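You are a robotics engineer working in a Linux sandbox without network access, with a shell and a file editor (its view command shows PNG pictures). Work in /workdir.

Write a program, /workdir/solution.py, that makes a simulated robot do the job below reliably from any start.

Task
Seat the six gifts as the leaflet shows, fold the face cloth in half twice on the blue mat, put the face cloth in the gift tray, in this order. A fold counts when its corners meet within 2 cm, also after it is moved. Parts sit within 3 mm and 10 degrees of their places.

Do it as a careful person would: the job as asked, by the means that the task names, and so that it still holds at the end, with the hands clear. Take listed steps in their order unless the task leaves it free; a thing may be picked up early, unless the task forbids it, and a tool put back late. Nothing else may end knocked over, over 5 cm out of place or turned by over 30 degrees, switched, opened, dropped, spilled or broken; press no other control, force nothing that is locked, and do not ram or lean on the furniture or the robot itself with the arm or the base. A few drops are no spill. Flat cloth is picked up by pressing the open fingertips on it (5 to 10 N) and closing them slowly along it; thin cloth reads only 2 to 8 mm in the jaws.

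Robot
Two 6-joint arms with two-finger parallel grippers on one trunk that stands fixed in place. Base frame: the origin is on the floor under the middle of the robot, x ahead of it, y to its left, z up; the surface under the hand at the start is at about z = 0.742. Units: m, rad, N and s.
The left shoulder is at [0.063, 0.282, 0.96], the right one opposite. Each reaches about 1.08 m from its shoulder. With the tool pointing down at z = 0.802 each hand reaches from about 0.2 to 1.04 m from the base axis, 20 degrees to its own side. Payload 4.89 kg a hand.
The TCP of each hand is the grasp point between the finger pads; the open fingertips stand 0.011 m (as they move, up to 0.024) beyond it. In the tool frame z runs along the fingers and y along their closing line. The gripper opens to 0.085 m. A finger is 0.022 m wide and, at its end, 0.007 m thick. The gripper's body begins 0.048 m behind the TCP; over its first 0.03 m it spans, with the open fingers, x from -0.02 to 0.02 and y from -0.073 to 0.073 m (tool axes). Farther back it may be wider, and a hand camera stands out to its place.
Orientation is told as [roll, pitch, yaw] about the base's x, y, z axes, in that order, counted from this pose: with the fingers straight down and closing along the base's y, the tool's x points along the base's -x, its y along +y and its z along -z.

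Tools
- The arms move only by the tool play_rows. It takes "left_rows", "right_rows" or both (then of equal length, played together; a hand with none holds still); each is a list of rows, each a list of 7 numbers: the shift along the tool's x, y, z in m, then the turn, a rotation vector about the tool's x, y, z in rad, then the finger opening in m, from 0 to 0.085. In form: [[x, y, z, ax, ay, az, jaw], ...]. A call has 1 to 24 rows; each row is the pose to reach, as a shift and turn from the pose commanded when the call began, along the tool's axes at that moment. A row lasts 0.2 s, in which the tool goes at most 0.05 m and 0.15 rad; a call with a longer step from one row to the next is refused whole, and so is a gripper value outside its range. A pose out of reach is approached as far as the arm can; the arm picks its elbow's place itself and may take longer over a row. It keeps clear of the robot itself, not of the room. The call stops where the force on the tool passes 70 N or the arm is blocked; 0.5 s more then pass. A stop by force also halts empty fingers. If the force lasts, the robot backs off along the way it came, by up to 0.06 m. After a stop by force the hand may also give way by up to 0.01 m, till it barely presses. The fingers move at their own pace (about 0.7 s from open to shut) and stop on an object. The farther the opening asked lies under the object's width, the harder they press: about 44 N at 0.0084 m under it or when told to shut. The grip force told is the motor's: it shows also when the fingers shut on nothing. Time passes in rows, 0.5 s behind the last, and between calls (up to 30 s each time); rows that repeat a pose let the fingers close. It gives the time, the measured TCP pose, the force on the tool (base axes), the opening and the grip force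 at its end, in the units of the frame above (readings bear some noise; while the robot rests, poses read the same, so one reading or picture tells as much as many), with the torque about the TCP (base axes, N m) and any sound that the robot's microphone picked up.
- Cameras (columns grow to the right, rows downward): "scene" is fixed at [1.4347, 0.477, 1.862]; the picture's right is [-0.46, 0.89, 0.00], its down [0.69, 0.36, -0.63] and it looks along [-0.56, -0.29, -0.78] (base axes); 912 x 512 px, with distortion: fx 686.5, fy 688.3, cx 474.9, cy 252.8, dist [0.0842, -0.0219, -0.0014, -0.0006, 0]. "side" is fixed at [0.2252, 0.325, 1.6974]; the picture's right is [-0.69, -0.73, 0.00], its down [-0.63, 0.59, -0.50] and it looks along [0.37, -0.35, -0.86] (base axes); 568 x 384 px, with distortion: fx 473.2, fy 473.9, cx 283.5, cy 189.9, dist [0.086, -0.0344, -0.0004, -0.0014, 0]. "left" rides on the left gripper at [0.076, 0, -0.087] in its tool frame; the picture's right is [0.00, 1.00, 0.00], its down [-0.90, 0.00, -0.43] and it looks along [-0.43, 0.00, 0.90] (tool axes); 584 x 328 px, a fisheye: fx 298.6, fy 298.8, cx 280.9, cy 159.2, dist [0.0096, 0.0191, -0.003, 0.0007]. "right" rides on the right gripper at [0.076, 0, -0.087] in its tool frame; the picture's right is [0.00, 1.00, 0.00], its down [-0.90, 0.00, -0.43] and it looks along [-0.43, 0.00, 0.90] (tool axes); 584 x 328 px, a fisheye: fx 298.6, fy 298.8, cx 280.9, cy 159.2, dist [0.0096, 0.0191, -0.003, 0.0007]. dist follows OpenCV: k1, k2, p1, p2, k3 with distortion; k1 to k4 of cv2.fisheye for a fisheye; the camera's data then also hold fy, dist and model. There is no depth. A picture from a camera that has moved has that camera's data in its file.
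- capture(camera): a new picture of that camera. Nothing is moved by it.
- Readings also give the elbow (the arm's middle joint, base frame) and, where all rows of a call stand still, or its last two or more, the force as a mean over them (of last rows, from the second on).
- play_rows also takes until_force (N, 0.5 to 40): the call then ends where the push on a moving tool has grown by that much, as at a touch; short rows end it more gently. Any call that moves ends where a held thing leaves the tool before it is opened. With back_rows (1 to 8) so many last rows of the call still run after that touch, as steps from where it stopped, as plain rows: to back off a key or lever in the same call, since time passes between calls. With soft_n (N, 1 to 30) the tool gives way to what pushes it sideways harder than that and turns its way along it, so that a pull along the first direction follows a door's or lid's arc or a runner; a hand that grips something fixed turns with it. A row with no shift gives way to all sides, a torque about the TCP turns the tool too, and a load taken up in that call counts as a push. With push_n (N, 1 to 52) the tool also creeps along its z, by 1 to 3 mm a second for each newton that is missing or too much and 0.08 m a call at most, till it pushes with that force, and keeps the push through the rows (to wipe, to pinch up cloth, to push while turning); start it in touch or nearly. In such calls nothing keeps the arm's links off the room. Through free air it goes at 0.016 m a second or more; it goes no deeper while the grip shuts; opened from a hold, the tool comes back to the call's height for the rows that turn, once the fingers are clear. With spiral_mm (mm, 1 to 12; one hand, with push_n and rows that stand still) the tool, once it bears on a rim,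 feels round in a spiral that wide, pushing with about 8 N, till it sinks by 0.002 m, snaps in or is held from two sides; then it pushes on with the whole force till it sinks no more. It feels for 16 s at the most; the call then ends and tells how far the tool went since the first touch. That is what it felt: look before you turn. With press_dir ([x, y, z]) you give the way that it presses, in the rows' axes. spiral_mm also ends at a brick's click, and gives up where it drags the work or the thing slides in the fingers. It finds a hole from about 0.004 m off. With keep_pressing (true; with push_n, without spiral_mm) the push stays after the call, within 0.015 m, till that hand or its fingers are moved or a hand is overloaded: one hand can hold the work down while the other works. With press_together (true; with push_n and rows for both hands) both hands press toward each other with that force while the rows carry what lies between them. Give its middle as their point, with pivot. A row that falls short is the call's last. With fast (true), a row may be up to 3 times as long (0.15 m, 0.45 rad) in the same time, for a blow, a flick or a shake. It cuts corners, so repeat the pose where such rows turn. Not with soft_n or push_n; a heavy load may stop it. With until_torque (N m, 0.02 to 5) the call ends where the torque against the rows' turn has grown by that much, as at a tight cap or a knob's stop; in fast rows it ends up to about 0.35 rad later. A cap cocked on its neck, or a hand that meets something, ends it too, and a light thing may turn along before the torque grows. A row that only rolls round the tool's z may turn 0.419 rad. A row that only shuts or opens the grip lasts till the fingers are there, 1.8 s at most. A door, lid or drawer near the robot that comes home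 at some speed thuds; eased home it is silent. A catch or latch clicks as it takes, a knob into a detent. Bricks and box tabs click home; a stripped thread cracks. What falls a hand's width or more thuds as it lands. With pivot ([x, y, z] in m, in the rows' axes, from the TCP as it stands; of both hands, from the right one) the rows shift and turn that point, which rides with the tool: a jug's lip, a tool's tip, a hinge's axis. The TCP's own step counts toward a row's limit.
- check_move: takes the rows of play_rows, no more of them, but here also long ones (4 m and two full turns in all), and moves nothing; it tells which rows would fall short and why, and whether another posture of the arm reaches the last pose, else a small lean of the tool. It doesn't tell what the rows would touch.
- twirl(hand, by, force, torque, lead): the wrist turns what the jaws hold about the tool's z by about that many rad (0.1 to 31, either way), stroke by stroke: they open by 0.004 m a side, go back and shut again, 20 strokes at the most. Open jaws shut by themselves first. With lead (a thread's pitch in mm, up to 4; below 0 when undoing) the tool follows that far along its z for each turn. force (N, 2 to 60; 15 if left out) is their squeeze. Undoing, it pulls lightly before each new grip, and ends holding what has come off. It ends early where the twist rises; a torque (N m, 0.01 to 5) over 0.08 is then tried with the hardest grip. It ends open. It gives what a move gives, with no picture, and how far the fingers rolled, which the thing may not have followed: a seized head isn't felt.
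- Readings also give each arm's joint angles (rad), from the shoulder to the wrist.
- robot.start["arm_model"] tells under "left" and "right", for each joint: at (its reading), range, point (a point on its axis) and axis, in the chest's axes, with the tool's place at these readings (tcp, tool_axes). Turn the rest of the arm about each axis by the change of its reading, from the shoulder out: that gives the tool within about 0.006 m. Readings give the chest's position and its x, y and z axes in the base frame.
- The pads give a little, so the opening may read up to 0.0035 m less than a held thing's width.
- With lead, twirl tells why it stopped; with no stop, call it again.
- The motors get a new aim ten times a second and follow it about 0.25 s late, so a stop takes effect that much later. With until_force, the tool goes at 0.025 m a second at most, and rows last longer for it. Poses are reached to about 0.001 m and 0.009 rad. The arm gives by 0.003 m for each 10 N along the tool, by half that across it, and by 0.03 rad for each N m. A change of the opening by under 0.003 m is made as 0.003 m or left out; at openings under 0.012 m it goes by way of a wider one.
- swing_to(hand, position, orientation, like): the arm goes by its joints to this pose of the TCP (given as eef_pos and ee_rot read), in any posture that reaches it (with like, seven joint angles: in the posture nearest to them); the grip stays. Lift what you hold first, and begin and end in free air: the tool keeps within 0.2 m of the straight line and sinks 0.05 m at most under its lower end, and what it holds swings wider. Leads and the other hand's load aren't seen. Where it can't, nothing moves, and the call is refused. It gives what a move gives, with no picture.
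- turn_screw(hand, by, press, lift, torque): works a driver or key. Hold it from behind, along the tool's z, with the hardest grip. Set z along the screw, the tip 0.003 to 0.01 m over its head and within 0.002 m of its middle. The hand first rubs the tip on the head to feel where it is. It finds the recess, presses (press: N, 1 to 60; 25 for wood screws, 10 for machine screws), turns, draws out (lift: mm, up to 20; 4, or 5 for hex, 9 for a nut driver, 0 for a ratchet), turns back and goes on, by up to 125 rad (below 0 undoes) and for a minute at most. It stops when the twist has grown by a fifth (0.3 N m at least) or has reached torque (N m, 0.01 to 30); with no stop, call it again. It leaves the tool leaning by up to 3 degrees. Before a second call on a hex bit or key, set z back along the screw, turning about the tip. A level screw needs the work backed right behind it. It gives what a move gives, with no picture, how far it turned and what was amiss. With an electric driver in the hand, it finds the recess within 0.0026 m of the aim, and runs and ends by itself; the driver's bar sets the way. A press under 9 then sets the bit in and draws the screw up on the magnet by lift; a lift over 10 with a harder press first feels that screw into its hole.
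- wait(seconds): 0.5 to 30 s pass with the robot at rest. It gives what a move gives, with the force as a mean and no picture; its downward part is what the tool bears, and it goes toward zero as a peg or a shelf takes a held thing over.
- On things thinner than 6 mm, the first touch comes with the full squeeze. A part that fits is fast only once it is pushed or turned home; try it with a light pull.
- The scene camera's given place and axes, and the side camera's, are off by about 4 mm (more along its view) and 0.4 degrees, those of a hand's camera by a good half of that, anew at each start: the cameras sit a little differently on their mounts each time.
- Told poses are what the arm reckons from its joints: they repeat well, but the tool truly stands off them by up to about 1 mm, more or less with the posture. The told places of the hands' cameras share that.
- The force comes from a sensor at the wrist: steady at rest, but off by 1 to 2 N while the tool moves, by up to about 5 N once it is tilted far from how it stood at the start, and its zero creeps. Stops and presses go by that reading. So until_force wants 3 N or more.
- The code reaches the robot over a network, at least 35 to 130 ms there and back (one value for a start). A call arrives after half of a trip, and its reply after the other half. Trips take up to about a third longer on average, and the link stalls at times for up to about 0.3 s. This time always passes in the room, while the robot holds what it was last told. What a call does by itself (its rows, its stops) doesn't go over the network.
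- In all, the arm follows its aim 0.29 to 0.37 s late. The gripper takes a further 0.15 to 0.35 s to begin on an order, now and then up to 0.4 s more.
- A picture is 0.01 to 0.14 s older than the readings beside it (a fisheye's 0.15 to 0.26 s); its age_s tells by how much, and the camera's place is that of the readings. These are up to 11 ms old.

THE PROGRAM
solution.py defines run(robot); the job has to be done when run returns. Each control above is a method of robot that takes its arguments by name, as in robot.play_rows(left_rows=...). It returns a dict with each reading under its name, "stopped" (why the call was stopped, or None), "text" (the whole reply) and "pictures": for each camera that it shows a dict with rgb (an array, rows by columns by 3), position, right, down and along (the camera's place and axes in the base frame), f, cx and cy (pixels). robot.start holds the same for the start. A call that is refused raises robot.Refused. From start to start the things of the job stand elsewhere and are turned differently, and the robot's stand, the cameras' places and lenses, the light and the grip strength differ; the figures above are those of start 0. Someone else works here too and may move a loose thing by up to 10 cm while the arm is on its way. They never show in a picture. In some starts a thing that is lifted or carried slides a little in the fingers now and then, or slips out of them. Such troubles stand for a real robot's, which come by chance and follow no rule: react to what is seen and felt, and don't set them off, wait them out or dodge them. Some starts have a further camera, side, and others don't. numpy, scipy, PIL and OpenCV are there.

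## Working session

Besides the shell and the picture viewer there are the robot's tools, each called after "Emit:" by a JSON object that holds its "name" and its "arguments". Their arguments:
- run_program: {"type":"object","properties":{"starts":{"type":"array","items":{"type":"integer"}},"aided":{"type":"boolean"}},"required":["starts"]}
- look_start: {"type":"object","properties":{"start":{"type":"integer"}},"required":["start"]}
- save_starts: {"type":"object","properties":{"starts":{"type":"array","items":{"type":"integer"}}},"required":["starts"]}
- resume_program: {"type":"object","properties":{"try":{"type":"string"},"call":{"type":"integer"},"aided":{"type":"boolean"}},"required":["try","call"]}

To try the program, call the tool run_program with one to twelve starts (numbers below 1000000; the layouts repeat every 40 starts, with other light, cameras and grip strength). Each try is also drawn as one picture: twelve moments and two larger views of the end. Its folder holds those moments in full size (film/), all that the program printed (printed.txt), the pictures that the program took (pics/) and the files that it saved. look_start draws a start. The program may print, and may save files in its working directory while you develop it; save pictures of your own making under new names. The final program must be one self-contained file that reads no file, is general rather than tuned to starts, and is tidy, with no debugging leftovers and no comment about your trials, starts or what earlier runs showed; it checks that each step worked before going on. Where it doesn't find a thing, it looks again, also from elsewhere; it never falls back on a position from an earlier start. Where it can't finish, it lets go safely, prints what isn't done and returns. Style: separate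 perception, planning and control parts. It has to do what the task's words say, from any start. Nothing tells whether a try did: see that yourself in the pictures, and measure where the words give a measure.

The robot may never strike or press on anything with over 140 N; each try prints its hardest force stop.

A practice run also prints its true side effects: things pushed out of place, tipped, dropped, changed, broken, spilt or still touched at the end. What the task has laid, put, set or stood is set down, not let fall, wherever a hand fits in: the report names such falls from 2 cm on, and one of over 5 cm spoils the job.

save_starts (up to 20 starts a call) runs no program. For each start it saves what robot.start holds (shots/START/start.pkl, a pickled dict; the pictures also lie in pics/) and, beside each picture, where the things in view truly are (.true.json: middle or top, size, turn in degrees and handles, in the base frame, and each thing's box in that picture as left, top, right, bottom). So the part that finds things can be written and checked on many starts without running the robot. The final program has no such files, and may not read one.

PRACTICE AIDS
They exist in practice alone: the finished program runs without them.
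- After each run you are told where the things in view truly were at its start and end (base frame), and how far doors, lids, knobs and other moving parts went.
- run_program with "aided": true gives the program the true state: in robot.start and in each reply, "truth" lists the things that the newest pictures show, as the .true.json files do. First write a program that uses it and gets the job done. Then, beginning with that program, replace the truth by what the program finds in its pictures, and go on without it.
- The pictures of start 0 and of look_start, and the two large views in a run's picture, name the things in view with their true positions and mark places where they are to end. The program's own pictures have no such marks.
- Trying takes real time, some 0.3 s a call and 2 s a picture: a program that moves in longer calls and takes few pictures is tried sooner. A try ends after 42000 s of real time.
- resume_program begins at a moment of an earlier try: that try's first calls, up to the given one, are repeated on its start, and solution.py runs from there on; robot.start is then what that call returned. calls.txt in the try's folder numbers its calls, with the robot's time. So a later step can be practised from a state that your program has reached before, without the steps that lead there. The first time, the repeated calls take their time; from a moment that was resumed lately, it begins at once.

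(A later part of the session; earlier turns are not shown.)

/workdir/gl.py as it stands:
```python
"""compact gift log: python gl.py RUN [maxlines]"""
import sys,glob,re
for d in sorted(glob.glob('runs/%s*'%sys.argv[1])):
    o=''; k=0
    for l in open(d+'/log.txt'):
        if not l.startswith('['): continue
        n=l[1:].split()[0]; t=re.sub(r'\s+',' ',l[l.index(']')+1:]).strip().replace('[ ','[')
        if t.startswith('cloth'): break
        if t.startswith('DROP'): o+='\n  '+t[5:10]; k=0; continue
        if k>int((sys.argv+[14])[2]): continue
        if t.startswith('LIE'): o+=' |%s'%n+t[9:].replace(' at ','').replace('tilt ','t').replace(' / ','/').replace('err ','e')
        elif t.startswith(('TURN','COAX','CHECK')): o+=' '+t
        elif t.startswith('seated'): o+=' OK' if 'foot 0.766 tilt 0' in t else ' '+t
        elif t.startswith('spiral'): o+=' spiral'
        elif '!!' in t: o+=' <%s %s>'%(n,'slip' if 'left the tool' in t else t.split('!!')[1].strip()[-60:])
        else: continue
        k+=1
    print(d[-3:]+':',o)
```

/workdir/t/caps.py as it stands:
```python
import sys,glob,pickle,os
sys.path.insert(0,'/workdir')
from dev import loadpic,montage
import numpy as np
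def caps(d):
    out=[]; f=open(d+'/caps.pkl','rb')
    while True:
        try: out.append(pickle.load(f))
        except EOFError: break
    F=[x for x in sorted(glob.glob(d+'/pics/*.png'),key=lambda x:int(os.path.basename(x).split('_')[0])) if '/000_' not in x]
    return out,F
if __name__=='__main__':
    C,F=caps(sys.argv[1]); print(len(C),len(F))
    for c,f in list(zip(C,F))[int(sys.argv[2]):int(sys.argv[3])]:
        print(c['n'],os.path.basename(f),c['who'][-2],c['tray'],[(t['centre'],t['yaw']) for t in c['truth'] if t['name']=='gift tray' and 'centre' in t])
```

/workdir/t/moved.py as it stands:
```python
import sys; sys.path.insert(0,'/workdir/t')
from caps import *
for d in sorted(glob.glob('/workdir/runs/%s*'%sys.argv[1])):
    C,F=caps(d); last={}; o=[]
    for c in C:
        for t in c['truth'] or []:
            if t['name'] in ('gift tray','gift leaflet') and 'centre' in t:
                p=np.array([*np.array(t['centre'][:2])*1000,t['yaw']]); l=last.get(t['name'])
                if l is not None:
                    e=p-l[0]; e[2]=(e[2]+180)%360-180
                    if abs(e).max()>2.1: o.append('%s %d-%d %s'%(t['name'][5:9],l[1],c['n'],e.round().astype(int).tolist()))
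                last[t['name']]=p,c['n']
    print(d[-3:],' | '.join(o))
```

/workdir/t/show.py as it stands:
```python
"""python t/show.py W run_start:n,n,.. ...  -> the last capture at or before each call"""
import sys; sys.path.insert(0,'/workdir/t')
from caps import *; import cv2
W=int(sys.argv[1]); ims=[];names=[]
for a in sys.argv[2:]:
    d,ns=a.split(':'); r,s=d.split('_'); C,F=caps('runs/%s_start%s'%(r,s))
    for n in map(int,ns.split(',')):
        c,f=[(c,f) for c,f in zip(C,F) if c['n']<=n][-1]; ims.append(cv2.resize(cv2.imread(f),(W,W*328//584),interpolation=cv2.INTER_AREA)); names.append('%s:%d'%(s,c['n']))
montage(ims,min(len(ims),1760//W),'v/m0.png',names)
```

Emit:
{"name": "run_program", "arguments": {"starts": [367,369,370,373,376,385], "aided": true}}

```text
start 367: the program ran to its end; ended at 1045 s after 433 calls; force stops 0; side effects: none; picture: runs/056_start367/film.png
truly, at the start (base frame, m): gift tray middle [0.448, -0.148, 0.759], turned 166.0 degrees; face cream jar middle [0.508, -0.357, 0.76], turned -4.0 degrees; serum bottle middle [0.7, -0.169, 0.754], turned -10.0 degrees; eye cream pot middle [0.818, -0.156, 0.756], turned 164.0 degrees; lip balm pot middle [0.601, -0.169, 0.756], turned 123.0 degrees; guest soap middle [0.592, -0.252, 0.754], turned -164.0 degrees; guest soap middle [0.647, -0.081, 0.754], turned -162.0 degrees; face cloth middle [0.87, -0.251, 0.767], its own corners [[0.942, -0.248, 0.745], [0.824, -0.261, 0.747], [0.761, -0.278, 0.745], [0.905, -0.299, 0.778]], 24% lying open; blue mat top [0.696, -0.226, 0.742], turned 167.0 degrees; gift tray top [0.435, -0.2, 0.746], turned 166.0 degrees; gift leaflet middle [0.581, -0.558, 0.873], turned 166.0 degrees
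truly, at the end (base frame, m): gift tray middle [0.448, -0.148, 0.759], turned 161.0 degrees; face cream jar middle [0.542, -0.088, 0.784], turned 31.0 degrees; serum bottle middle [0.492, -0.07, 0.778], turned 161.0 degrees; eye cream pot middle [0.44, -0.078, 0.78], turned -125.0 degrees; lip balm pot middle [0.456, -0.031, 0.78], turned 99.0 degrees; guest soap middle [0.396, -0.063, 0.778], turned 161.0 degrees; guest soap middle [0.412, -0.017, 0.778], turned 161.0 degrees; face cloth middle [0.87, -0.251, 0.767], its own corners [[0.942, -0.248, 0.745], [0.824, -0.261, 0.747], [0.761, -0.278, 0.745], [0.905, -0.299, 0.778]], 24% lying open; blue mat top [0.696, -0.226, 0.742], turned 167.0 degrees; gift tray top [0.431, -0.198, 0.746], turned 161.0 degrees

start 369: the program ran to its end; ended at 1391 s after 542 calls; force stops 0; side effects: none; picture: runs/056_start369/film.png
truly, at the start (base frame, m): gift tray middle [0.388, -0.255, 0.759], turned -169.0 degrees; face cream jar middle [0.57, -0.236, 0.76], turned 121.0 degrees; serum bottle middle [0.677, -0.272, 0.754], turned -20.0 degrees; eye cream pot middle [0.665, -0.17, 0.756], turned 137.0 degrees; lip balm pot middle [0.567, -0.435, 0.756], turned 41.0 degrees; guest soap middle [0.712, -0.357, 0.754], turned -18.0 degrees; guest soap middle [0.589, -0.358, 0.754], turned 156.0 degrees; face cloth middle [0.861, -0.187, 0.767], its own corners [[0.896, -0.123, 0.745], [0.842, -0.235, 0.747], [0.804, -0.292, 0.745], [0.921, -0.187, 0.776]], 24% lying open; blue mat top [0.629, -0.273, 0.742], turned -174.0 degrees; gift tray top [0.398, -0.307, 0.746], turned -169.0 degrees; gift leaflet middle [0.66, -0.608, 0.873], turned -174.0 degrees
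truly, at the end (base frame, m): gift tray middle [0.39, -0.254, 0.759], turned -173.0 degrees; face cream jar middle [0.447, -0.159, 0.784], turned 64.0 degrees; serum bottle middle [0.393, -0.165, 0.778], turned -173.0 degrees; eye cream pot middle [0.351, -0.196, 0.78], turned 160.0 degrees; lip balm pot middle [0.344, -0.146, 0.78], turned -5.0 degrees; guest soap middle [0.306, -0.202, 0.778], turned 8.0 degrees; guest soap middle [0.299, -0.152, 0.778], turned -172.0 degrees; face cloth middle [0.861, -0.187, 0.767], its own corners [[0.896, -0.123, 0.745], [0.842, -0.235, 0.747], [0.804, -0.292, 0.745], [0.921, -0.187, 0.776]], 24% lying open; blue mat top [0.629, -0.273, 0.742], turned -174.0 degrees; gift tray top [0.397, -0.307, 0.746], turned -173.0 degrees

start 370: the program ran to its end; ended at 1402 s after 571 calls; force stops 0; side effects: none; picture: runs/056_start370/film.png
truly, at the start (base frame, m): gift tray middle [0.46, -0.222, 0.759], turned 170.0 degrees; face cream jar middle [0.688, -0.451, 0.76], turned 178.0 degrees; serum bottle middle [0.646, -0.182, 0.754], turned 110.0 degrees; eye cream pot middle [0.636, -0.101, 0.756], turned 70.0 degrees; lip balm pot middle [0.679, -0.301, 0.756], turned 89.0 degrees; guest soap middle [0.578, -0.446, 0.754], turned -135.0 degrees; guest soap middle [0.572, -0.019, 0.754], turned -33.0 degrees; face cloth middle [0.9, -0.324, 0.766], its own corners [[0.96, -0.297, 0.745], [0.855, -0.348, 0.746], [0.799, -0.379, 0.745], [0.945, -0.369, 0.78]], 24% lying open; blue mat top [0.662, -0.254, 0.742], turned 169.0 degrees; gift tray top [0.451, -0.274, 0.746], turned 170.0 degrees; gift leaflet middle [0.508, -0.583, 0.873], turned 170.0 degrees
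truly, at the end (base frame, m): gift tray middle [0.447, -0.211, 0.759], turned 163.0 degrees; face cream jar middle [0.539, -0.147, 0.784], turned 138.0 degrees; serum bottle middle [0.487, -0.131, 0.778], turned 163.0 degrees; eye cream pot middle [0.435, -0.142, 0.78], turned 13.0 degrees; lip balm pot middle [0.449, -0.093, 0.78], turned 47.0 degrees; guest soap middle [0.391, -0.129, 0.778], turned 163.0 degrees; guest soap middle [0.405, -0.081, 0.778], turned -16.0 degrees; face cloth middle [0.9, -0.324, 0.766], its own corners [[0.96, -0.297, 0.745], [0.855, -0.348, 0.746], [0.799, -0.379, 0.745], [0.945, -0.369, 0.78]], 24% lying open; blue mat top [0.662, -0.254, 0.742], turned 169.0 degrees; gift tray top [0.432, -0.262, 0.746], turned 163.0 degrees

start 373: the program ran to its end; ended at 1615 s after 632 calls; force stops 0; side effects: none; picture: runs/056_start373/film.png
truly, at the start (base frame, m): gift tray middle [0.82, 0.018, 0.759], turned -77.0 degrees; face cream jar middle [0.756, 0.305, 0.76], turned 4.0 degrees; serum bottle middle [0.896, 0.411, 0.754], turned -69.0 degrees; eye cream pot middle [0.945, 0.235, 0.756], turned 116.0 degrees; lip balm pot middle [0.844, 0.301, 0.756], turned -73.0 degrees; guest soap middle [0.82, 0.223, 0.754], turned -90.0 degrees; guest soap middle [0.71, 0.218, 0.754], turned 40.0 degrees; face cloth middle [0.679, 0.46, 0.768], its own corners [[0.635, 0.52, 0.745], [0.712, 0.424, 0.748], [0.742, 0.357, 0.745], [0.706, 0.518, 0.759]], 24% lying open; blue mat top [0.796, 0.263, 0.742], turned -78.0 degrees; gift tray top [0.872, 0.03, 0.746], turned -77.0 degrees
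truly, at the end (base frame, m): gift tray middle [0.826, 0.019, 0.759], turned -79.0 degrees; face cream jar middle [0.726, 0.069, 0.784], turned -161.0 degrees; serum bottle middle [0.737, 0.016, 0.778], turned -79.0 degrees; eye cream pot middle [0.77, -0.024, 0.78], turned 93.0 degrees; lip balm pot middle [0.719, -0.034, 0.78], turned -81.0 degrees; guest soap middle [0.779, -0.07, 0.778], turned -79.0 degrees; guest soap middle [0.73, -0.079, 0.778], turned 101.0 degrees; face cloth middle [0.679, 0.46, 0.768], its own corners [[0.635, 0.52, 0.745], [0.712, 0.424, 0.748], [0.742, 0.357, 0.745], [0.706, 0.518, 0.759]], 24% lying open; blue mat top [0.796, 0.263, 0.742], turned -78.0 degrees; gift tray top [0.878, 0.029, 0.746], turned -79.0 degrees

start 376: the program ran to its end; ended at 1298 s after 523 calls; force stops 0; side effects: none; picture: runs/056_start376/film.png
truly, at the start (base frame, m): gift tray middle [0.753, -0.269, 0.759], turned -98.0 degrees; face cream jar middle [0.968, -0.174, 0.76], turned -62.0 degrees; serum bottle middle [0.794, 0.006, 0.754], turned -82.0 degrees; eye cream pot middle [0.712, 0.093, 0.756], turned 30.0 degrees; lip balm pot middle [0.92, -0.092, 0.756], turned 13.0 degrees; guest soap middle [0.794, -0.071, 0.754], turned 10.0 degrees; guest soap middle [0.708, -0.027, 0.754], turned -44.0 degrees; face cloth middle [0.868, 0.16, 0.768], its own corners [[0.811, 0.214, 0.745], [0.907, 0.133, 0.748], [0.953, 0.081, 0.745], [0.893, 0.218, 0.766]], 24% lying open; blue mat top [0.809, -0.049, 0.742], turned -97.0 degrees; gift tray top [0.805, -0.276, 0.746], turned -98.0 degrees
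truly, at the end (base frame, m): gift tray middle [0.753, -0.266, 0.759], turned -98.0 degrees; face cream jar middle [0.676, -0.185, 0.784], turned -110.0 degrees; serum bottle middle [0.668, -0.238, 0.778], turned -98.0 degrees; eye cream pot middle [0.686, -0.288, 0.78], turned -22.0 degrees; lip balm pot middle [0.636, -0.28, 0.78], turned -35.0 degrees; guest soap middle [0.68, -0.333, 0.778], turned 81.0 degrees; guest soap middle [0.63, -0.326, 0.778], turned 82.0 degrees; face cloth middle [0.868, 0.16, 0.768], its own corners [[0.811, 0.214, 0.745], [0.907, 0.133, 0.748], [0.953, 0.081, 0.745], [0.893, 0.218, 0.766]], 24% lying open; blue mat top [0.809, -0.049, 0.742], turned -97.0 degrees; gift tray top [0.805, -0.274, 0.746], turned -98.0 degrees; gift leaflet middle [1.118, -0.213, 0.873], turned -96.0 degrees

start 385: the program ran to its end; ended at 1214 s after 496 calls; force stops 0; side effects: none; picture: runs/056_start385/film.png
truly, at the start (base frame, m): gift tray middle [0.544, -0.135, 0.759], turned -10.0 degrees; face cream jar middle [0.722, -0.134, 0.76], turned -15.0 degrees; serum bottle middle [0.87, -0.116, 0.754], turned 129.0 degrees; eye cream pot middle [0.806, -0.263, 0.756], turned 47.0 degrees; lip balm pot middle [0.739, 0.004, 0.756], turned 23.0 degrees; guest soap middle [0.876, -0.381, 0.754], turned 38.0 degrees; guest soap middle [0.707, -0.363, 0.754], turned -161.0 degrees; face cloth middle [1.012, -0.177, 0.769], its own corners [[1.08, -0.141, 0.745], [0.971, -0.2, 0.748], [0.911, -0.217, 0.745], [1.057, -0.225, 0.745]], 21% lying open; blue mat top [0.783, -0.187, 0.742], turned 174.0 degrees; gift tray top [0.553, -0.083, 0.746], turned -10.0 degrees; gift leaflet middle [0.651, -0.512, 0.873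], turned 171.0 degrees
truly, at the end (base frame, m): gift tray middle [0.544, -0.135, 0.759], turned -10.0 degrees; face cream jar middle [0.46, -0.211, 0.784], turned 37.0 degrees; serum bottle middle [0.514, -0.219, 0.778], turned -10.0 degrees; eye cream pot middle [0.564, -0.203, 0.78], turned 70.0 degrees; lip balm pot middle [0.556, -0.253, 0.78], turned 89.0 degrees; guest soap middle [0.609, -0.211, 0.778], turned -10.0 degrees; guest soap middle [0.601, -0.26, 0.778], turned -10.0 degrees; face cloth middle [1.012, -0.177, 0.769], its own corners [[1.08, -0.141, 0.745], [0.971, -0.2, 0.748], [0.911, -0.217, 0.745], [1.057, -0.225, 0.745]], 21% lying open; blue mat top [0.783, -0.187, 0.742], turned 174.0 degrees; gift tray top [0.553, -0.083, 0.746], turned -10.0 degrees; gift leaflet middle [0.651, -0.512, 0.873], turned 171.0 degrees
```

```bash
cd /workdir && python gl.py 056
```

```text
367:  <14 a finger met something> |350.27[-106 -90] 58 t50/0 e280 |560.92[-206 168] 18 t0/0 e1
  face  <66 dev> |790.81[-70 -88] 42 t0/0 e1 OK
  serum <90 dev> |103 0.31[-50 -45] 69 t58/90 e102 |123 0.84[-60 42] 16 t90/90 e2 TURN r w75+10 p-30>60 r0 up1 |143 0.74[-264 -158] 11 t0/0 e2 OK
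  eye c <171 dev> |184 0.96[36 -67] 45 t59/62 e1 TURN r w34+20 p1>60 r-0 up1 |203 0.81[-292 -131] 15 t0/0 e1 spiral OK
  lip b <231 dev> |244 1.00[35 -112] 43 t47/47 e0 TURN r w28+12 p17>-30 r-0 up1 |264 0.83[-287 -137] 14 t0/0 e1 spiral OK
  honey <293 dev> |306 0.96[71 -65] 49 t68/68 e1 TURN r w40+20 p-5>60 r-25 up1 |325 0.90[-207 1] 12 t0/0 e0 OK
  sea s <350 dev> |363 0.40[77 -64] 36 t0/0 e1 |372 0.40[77 -63] 36 t0/0 e1 |394 0.77[-59 81] 16 t0/0 e1 TURN r w30+20 p-15>-15 r-0 up1 |412 0.85[-222 -121] 12 t0/0 e1 OK CHECK 6 []
369: 
  face  <21 dev> |420.31[-50 -32] 56 t71/0 e45 |630.62[-31 -10] 22 t0/0 e0 COAX [0 -30 0] |790.55[-27 18] 21 t0/0 e2 TURN r w48+20 p45>45 r0 up1 |980.92[-192 -86] 18 t0/0 e0 spiral OK
  serum <126 dev> |139 0.11[4 -133] 51 t16/90 e148 |160 0.69[-138 -108] 14 t90/90 e1 TURN l w75+10 p-30>60 r0 up1 |184 0.73[-192 -119] 12 t0/0 e1 spiral OK <211 rm would meet the other arm; short by 0.006 m and 0.157 rad)> <212  arm would meet the other arm; short by 0.005 m and 0.0 rad)> |226 0.75[33 -64] 38 t0/0 e0 OK <238 m would meet the robot's body; short by 0.013 m and 0.0 rad)> |252 0.87[78 -112] 42 t113/109 e1 |261 0.91[78 -112] 40 t106/109 e1 TURN r w28+20 p1>-15 r-0 up0
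  honey <328 dev> |341 0.28[27 -63] 44 t20/90 e118 |362 0.96[-55 19] 23 t90/90 e1 TURN l w30+20 p-30>60 r-0 up1 |381 0.90[-217 -67] 13 t0/0 e1 OK
  sea s <407 dev> |420 0.40[77 -64] 36 t0/0 e1 |429 0.41[76 -63] 36 t0/0 e1 |450 0.68[-96 -55] 47 t0/2 e1 TURN r w40+20 p45>45 r-0 up1 |469 0.85[-214 -68] 12 t0/0 e1 <475 alt soap is not in the fingers [(0.024, 0.0), (0.0851, 0.1)]> |489 0.40[77 -64] 36 t0/0 e1 |498 0.41[77 -63] 36 t0/0 e0 |521 0.84[-229 -135] 13 t0/0 e1 OK CHECK 6 []
370: 
  face  <21 dev> |410.78[-71 -88] 42 t0/0 e2 OK
  serum <52 dev> |65 0.68[-8 -102] 46 t0/0 e2 TURN r w28+20 p15>15 r-0 up1 |85 0.76[-306 -122] 12 t0/0 e1 OK
  eye c <110 dev> |123 0.92[31 -62] 45 t37/34 e2 TURN r w34+20 p8>45 r-0 up1 |143 0.88[113 -196] 15 t0/0 e1 spiral OK
  lip b <171 dev> |184 0.26[-9 -87] 42 t27/0 e126 |205 0.77[-127 -51] 15 t0/0 e1 OK <220 no hand can take the honey soap> |233 0.29[26 -64] 43 t20/0 e190 |254 0.92[-157 195] 12 t0/0 e0
  honey <270 dev> |284 0.97[79 -55] 43 t21/21 e0 TURN r w30+12 p9>30 r0 up1 <287 a finger met something> |301 0.98[78 -54] 43 t21/20 e1 TURN r w30+12 p9>30 r-1 up1 <304 a finger met something> |318 0.97[78 -54] 42 t20/20 e1 TURN r w30+12 p5>-15 r0 up1 <321 a finger met something> |335 0.97[78 -55] 42 t20/19 e1 TURN r w30+12 p-5>15 r-2 up1 <338 a finger met something> |352 0.98[78 -56] 42 t20/19 e0 TURN r w30+7 p5>-15 r-1 up1
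  sea s <396 dev> |409 0.42[76 -64] 36 t0/0 e1 |418 0.42[76 -63] 36 t0/0 e1 |439 0.88[-52 34] 17 t90/90 e2 COAX [-30 0 0] <453 rm would meet the other arm; short by 0.009 m and 0.017 rad)> <454 rm would meet the other arm; short by 0.024 m and 0.052 rad)> |461 0.85[-25 41] 17 t90/90 e2 TURN l w25+20 p-15>-15 r-0 up0 |482 0.86[-215 -141] 15 t90/90 e1 TURN r w40+20 p-30>60 r-0 up1 <488 slip> |502 0.42[77 -64] 36 t0/0 e1 |511 0.42[77 -64] 36 t0/0 e1 |532 0.86[-214 -141] 15 t90/90 e0
373: 
  face  <21 dev> |420.24[-104 -90] 57 t51/90 e132 |660.74[-197 -2] 23 t90/90 e1 COAX [-15 -26 0] |800.73[-189 -14] 23 t90/90 e1 TURN l w48+20 p-45>45 r0 up1 <86 slip> |990.25[-104 -89] 58 t49/90 e118 |1230.74[-188 -14] 23 t90/90 e1 TURN l w48+20 p-30>60 r0 up1 |1420.88[-185 -151] 18 t0/0 e0 spiral OK
  serum <171 dev> |183 0.78[-13 -75] 46 t29/26 e1 TURN l w75+10 p13>-15 r8 up1 <189 slip> |201 0.82[-16 -77] 42 t89/90 e2 TURN l w24+12 p-24>-30 r1 up0 |221 0.75[-184 -157] 13 t90/90 e1 TURN r w75+10 p60>-30 r0 up1 |245 0.77[-184 -157] 11 t0/0 e1 spiral OK
  eye c <274 dev> |287 0.94[32 -64] 44 t35/36 e1 TURN r w34+20 p11>45 r-9 up1 |309 0.87[-182 -159] 15 t0/0 e1 <318 slip> |332 0.29[-11 -96] 45 t125/180 e191 |353 0.89[-198 -122] 14 t180/180 e1 TURN l w34+20 p-30>60 r-0 up0 <361 slip> |375 0.26[-14 -97] 40 t8/90 e181 |399 0.88[-182 -160] 16 t90/90 e1 TURN l w34+20 p60>-30 r-0 up1 |418 0.86[-182 -159] 15 t0/0 e1 OK
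  lip b <446 dev> |458 1.01[29 -110] 43 t48/51 e1 TURN r w28+20 p18>-30 r-0 up1 |479 0.86[-181 -160] 14 t0/0 e1 spiral OK
  honey <507 dev> |519 0.94[83 -61] 46 t27/28 e0 TURN r w40+20 p-7>15 r17 up1 |541 0.92[-186 -163] 12 t0/0 e1 OK
  sea s <568 dev> |582 0.80[44 -66] 66 t0/0 e1 |592 0.85[44 -67] 65 t0/0 e0 TURN r w30+20 p-0>0 r0 up1 |613 0.85[-212 -104] 12 t0/0 e1 OK CHECK 6 []
376: 
  face  <19 dev> |410.26[-57 -30] 49 t98/0 e46 |610.64[-67 5] 21 t0/0 e2 COAX [15 -26 0] |750.60[-43 23] 22 t0/0 e0 TURN r w48+20 p45>45 r0 up1 |970.90[-279 -154] 18 t0/0 e1 OK
  serum <125 dev> |138 0.30[-41 -36] 56 t46/90 e53 |158 0.80[-53 0] 18 t90/90 e0 TURN r w24+20 p60>-30 r0 up0 |179 0.78[-278 -153] 37 t90/90 e0 TURN l w28+20 p-45>45 r0 up1 |201 0.77[-278 -154] 11 t0/0 e1 spiral OK
  eye c <230 dev> |244 0.25[32 -63] 43 t101/90 e242 |268 0.86[-181 50] 17 t90/90 e1 COAX [26 -15 0] |284 0.85[-174 65] 17 t90/90 e0 TURN r w29+20 p-0>-30 r0 up0 |303 0.79[-337 -128] 17 t90/90 e1 TURN l w34+20 p-30>60 r-0 up1 |323 0.88[-336 -127] 15 t0/0 e1 OK
  lip b <353 dev> |365 0.88[41 -96] 49 t0/0 e1 TURN l w28+20 p45>45 r0 up1 |387 0.88[-336 -128] 14 t0/0 e1 OK
  honey <414 dev> |426 0.93[71 -69] 46 t0/0 e0 TURN r w40+20 p-15>-15 r-0 up1 |446 0.91[-336 -129] 12 t0/0 e1 OK
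  sea s <472 dev> |484 0.84[70 -109] 45 t14/12 e1 TURN r w30+20 p43>30 r-5 up1 |504 0.83[-248 -96] 12 t0/0 e1 OK CHECK 6 []
385: 
  face  <20 dev> |400.83[-19 -89] 48 t19/21 e1 |490.89[-20 -89] 48 t19/21 e1 TURN r w48+20 p-4>15 r0 up1 |680.92[185 78] 18 t0/0 e1 OK
  serum <96 dev> |109 0.85[-14 -89] 42 t63/63 e1 TURN r w75+10 p-3>60 r-2 up1 |129 0.74[247 53] 11 t0/0 e1 OK
  eye c <153 dev> |167 0.97[31 -65] 44 t69/69 e1 TURN r w34+12 p-9>60 r0 up1 |186 0.84[217 51] 15 t0/0 e1 OK
  lip b <214 dev> |227 0.27[-18 -95] 42 t117/90 e152 |247 0.61[-13 55] 18 t90/90 e0 COAX [30 0 0] |263 0.61[9 52] 18 t90/90 e1 TURN r w28+20 p-30>60 r0 up1 |282 0.86[214 110] 15 t0/0 e1 OK
  honey <309 dev> |322 0.53[46 -11] 32 t93/90 e21 |331 1.01[45 8] 23 t90/90 e1 TURN r w30+20 p-30>60 r0 up1 |350 0.91[215 109] 12 t0/0 e1 OK
  sea s <376 dev> |390 0.41[77 -63] 36 t0/0 e1 |399 0.41[77 -64] 36 t0/0 e1 |419 0.85[-60 28] 18 t90/90 e2 COAX [30 0 0] |435 0.86[-31 33] 17 t90/90 e2 TURN r w25+20 p-15>-15 r-0 up0 |455 0.85[214 110] 15 t90/90 e1 TURN r w40+20 p-30>60 r-0 up1 |475 0.86[214 109] 13 t0/0 e1 spiral OK CHECK 6 []
```

```bash
cd /workdir; python t/moved.py 056; python t/moved.py 054; grep -E "^\[(20[5-9]|21[0-2]|23[0-9]) " runs/056_start369/log.txt | cut -c1-200; python t/show.py 440 056_370:278,280,282,284 056_369:209,236
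```

```text
367 tray 12-20 [0, 3, 0] | tray 213-220 [3, 1, -2] | tray 274-281 [-4, -4, -3]
369 tray 107-114 [3, -1, 0] | tray 309-316 [-3, 1, -2]
370 tray 152-159 [-1, -3, -1] | tray 260-275 [-14, 13, -5]
373 tray 152-159 [3, 1, 0]
376 
385 
325 
332 tray 86-93 [0, 5, -1]
341 tray 444-453 [-9, 1, -3]
342 tray 57-64 [-2, 4, -2] | tray 87-94 [2, 5, -1]
345 tray 160-167 [0, -11, -2]
351 tray 241-253 [-23, -3, 7]
[211 t560] play !! a hand fell short left (row 8: the arm would meet the other arm; short by 0.006 m and 0.157 rad)
[212 t560] play !! a hand fell short left (row 1: the arm would meet the other arm; short by 0.005 m and 0.0 rad)
[238 t626] play !! a hand fell short right(row 1: the arm would meet the robot's body; short by 0.013 m and 0.0 rad)
```

View /workdir/v/m0.png

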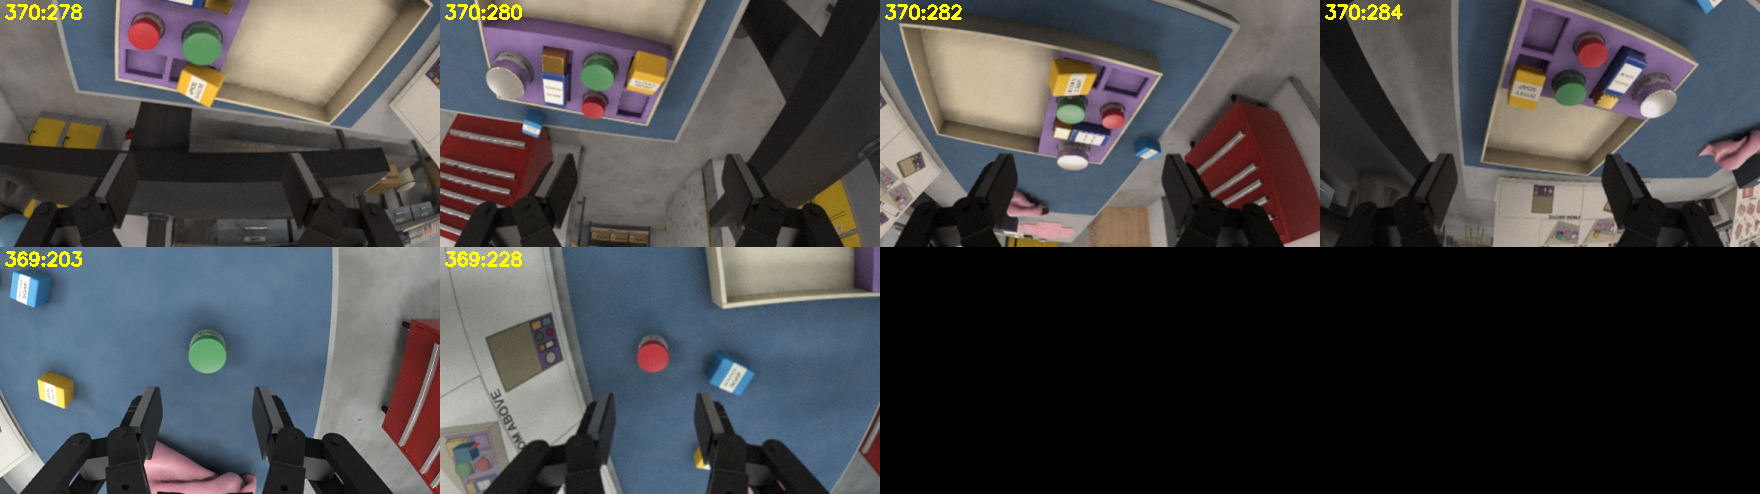

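```bash
cd /workdir && wc -l src/*.py
```

```text
    71 src/00_head.py
    90 src/10_geometry.py
   391 src/20_see.py
   137 src/22_see_lie.py
   167 src/25_see_cloth.py
   445 src/40_plan.py
   416 src/45_plan_cloth.py
   603 src/60_control.py
   201 src/65_control_cloth.py
    15 src/90_run.py
  2536 total
```

```bash
cd /workdir && cat src/00_head.py src/10_geometry.py src/90_run.py build.py
```

```text
"""Pack the face care gift tray: seat six gifts, fold the face cloth twice, lay it in the tray.

The file has five parts: the things of the job, geometry, perception, planning and control.
Lengths are in metres, angles in radians, and a flat pose is (x, y, yaw) in the base frame.
"""
import itertools
import time
from collections import namedtuple
from contextlib import suppress

import cv2
import numpy as np
from scipy import ndimage
from scipy.optimize import least_squares
from scipy.signal import find_peaks
from scipy.spatial.transform import Rotation

# ======================================================================================
# The things of the job
# ======================================================================================

HANDS = ("left", "right")
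TABLE = 0.742
MAT = np.array([0.744, 0.456])

# The leaflet is an A3 sheet on a stand that leans back from the mat.
LEAFLET_WIDTH, LEAFLET_DEPTH, LEAFLET_HEIGHT = 0.42, 0.14, 0.263

# In the tray's frame y points from the insert to the compartment for the cloth.
TRAY = np.array([0.21, 0.29])
TRAY_RIM = TABLE + 0.035
TRAY_FLOOR = TABLE + 0.004
INSERT_TOP = TABLE + 0.034
POCKET_FLOOR = TABLE + 0.024
INSERT = (-0.1014, 0.1014, -0.1416, -0.0356)
COMPARTMENT = (-0.099, 0.099, -0.033, 0.139)

# period: the turn after which a gift looks the same again (0 for a round one).
# pocket: its place in the tray's frame, as the leaflet shows it.
# coat: the colours of its body and of its lid or cap.
# bands: the colours of its top along its length, as (colour, width, from, to).
Gift = namedtuple("Gift", "name width length height period pocket coat bands")
GIFTS = (
    Gift("face cream jar", 0.048, 0.048, 0.036, 0, (-0.0698, -0.0885), ("white", "metal"),
         (("silver", 0.048, -0.024, 0.024),)),
    Gift("serum bottle", 0.028, 0.075, 0.024, 2 * np.pi, (-0.0154, -0.0885), ("navy", "yellow"),
         (("yellow", 0.023, 0.017, 0.0375), ("white", 0.023, -0.0295, 0.0078))),
    Gift("eye cream pot", 0.034, 0.034, 0.029, 0, (0.0318, -0.0635), ("mint", "deep green"),
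         (("green", 0.034, -0.017, 0.017),)),
    Gift("lip balm pot", 0.028, 0.028, 0.028, 0, (0.0318, -0.1145), ("white", "red"),
         (("red", 0.028, -0.014, 0.014),)),
    Gift("honey soap", 0.030, 0.040, 0.025, np.pi, (0.0770, -0.0633), ("yellow", "yellow"),
         (("yellow", 0.03, 0.0083, 0.02), ("white", 0.03, -0.0083, 0.0083),
          ("yellow", 0.03, -0.02, -0.0083))),
    Gift("sea salt soap", 0.030, 0.040, 0.025, np.pi, (0.0770, -0.1137), ("azure", "azure"),
         (("azure", 0.03, 0.0083, 0.02), ("white", 0.03, -0.0083, 0.0083),
          ("azure", 0.03, -0.02, -0.0083))),
)
# Where a gift is: its flat pose and the height that it stands on.
Spot = namedtuple("Spot", "pose foot")
# How a gift lies that may have tipped over: its middle, and its own axes as columns.
Lie = namedtuple("Lie", "centre axes")

CLOTH = 0.25
CORNER_GAP = 0.02


class Unfinished(Exception):
    """A step of the job could not be done."""


# ======================================================================================
# Geometry
# ======================================================================================

UP = np.array([0.0, 0.0, 1.0])


def norm(v):
    return np.sqrt(np.square(v).sum(-1))


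def unit(v):
    v = np.asarray(v, float)
    return v / np.maximum(norm(v), 1e-12)[..., None]


def wrap(angle, period=2 * np.pi):
    return (angle + period / 2) % period - period / 2


def heading(v):
    return np.arctan2(v[1], v[0])


def direction(angle):
    return np.stack([np.cos(angle), np.sin(angle)], -1)


def leftward(v):
    return np.stack([-v[..., 1], v[..., 0]], -1)


def turned(points, angle):
    c, s = np.cos(angle), np.sin(angle)
    return np.asarray(points, float) @ np.array([[c, s], [-s, c]])


def spin(angle):
    """The matrix, or matrices, of a turn about the vertical."""
    return Rotation.from_rotvec(np.multiply.outer(angle, UP)).as_matrix()


def to_world(pose, points):
    return turned(points, pose[2]) + pose[:2]


def to_local(pose, points):
    return turned(np.asarray(points, float)[..., :2] - pose[:2], -pose[2])


def at_height(points, z=0.0):
    points = np.asarray(points, float)[..., :2]
    return np.concatenate([points, np.broadcast_to(z, points.shape[:-1])[..., None]], -1)


def box(x0, x1, y0, y1):
    """The corners of a rectangle, counterclockwise."""
    return np.array([[x0, y0], [x1, y0], [x1, y1], [x0, y1]])


def centred_box(size):
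    return box(-size[0] / 2, size[0] / 2, -size[1] / 2, size[1] / 2)


def disc(diameter):
    return direction(np.linspace(0, 2 * np.pi, 48, endpoint=False)) * diameter / 2


def box_distance(pose, size, points):
    """How far points lie outside a rectangle; below zero inside it."""
    over = np.abs(to_local(pose, points)) - np.asarray(size) / 2
    return norm(np.maximum(over, 0)) + np.minimum(over.max(-1), 0)


def bisector(quad, k):
    """The heading that halves a corner of a quadrilateral."""
    return heading(unit(quad[k - 1] - quad[k]) + unit(quad[k - 3] - quad[k]))


def along_outline(polygon, spacing, trim=0.0):
    """Points on a counterclockwise polygon with their outward normals."""
    points, normals = [], []
    for a, b in zip(polygon, np.roll(polygon, -1, 0)):
        way, length = unit(b - a), norm(b - a) - 2 * trim
        count = max(1, int(round(length / spacing)))
        points += [a + way * (trim + length * (k + 0.5) / count) for k in range(count)]
        normals += [-leftward(way)] * count
    return np.array(points), np.array(normals)


def run(robot):
    bench = Bench()
    arms = Arms(robot, bench)
    eyes = Eyes(robot, arms, bench)
    try:
        views = persist(arms, eyes.survey, 2, "the bench could not be surveyed")
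        chart = Chart(bench.mat, MAT, 0.01)
        pink = ndimage.binary_opening(chart.draw(views[0], ["pink"], TABLE + 0.015)["pink"] > 0.5, iterations=2)
        bench.cloth = chart.points[pink]
        eyes.find_gifts(views)
        GiftPacker(arms, eyes, bench).seat_all()
        ClothFolder(arms, eyes, bench).pack()
    except (Unfinished, Setback) as trouble:
        arms.let_go()
        print("Not done:", trouble)
import glob,sys
s=''.join(open(f).read() for f in sorted(glob.glob('/workdir/src/*.py')))
open('/workdir/sol.py','w').write(s)
if len(sys.argv)>1:
    open('/workdir/solution.py','w').write(s+''.join('\n'+open(f).read() for f in sys.argv[1:] if f!='final'))
```

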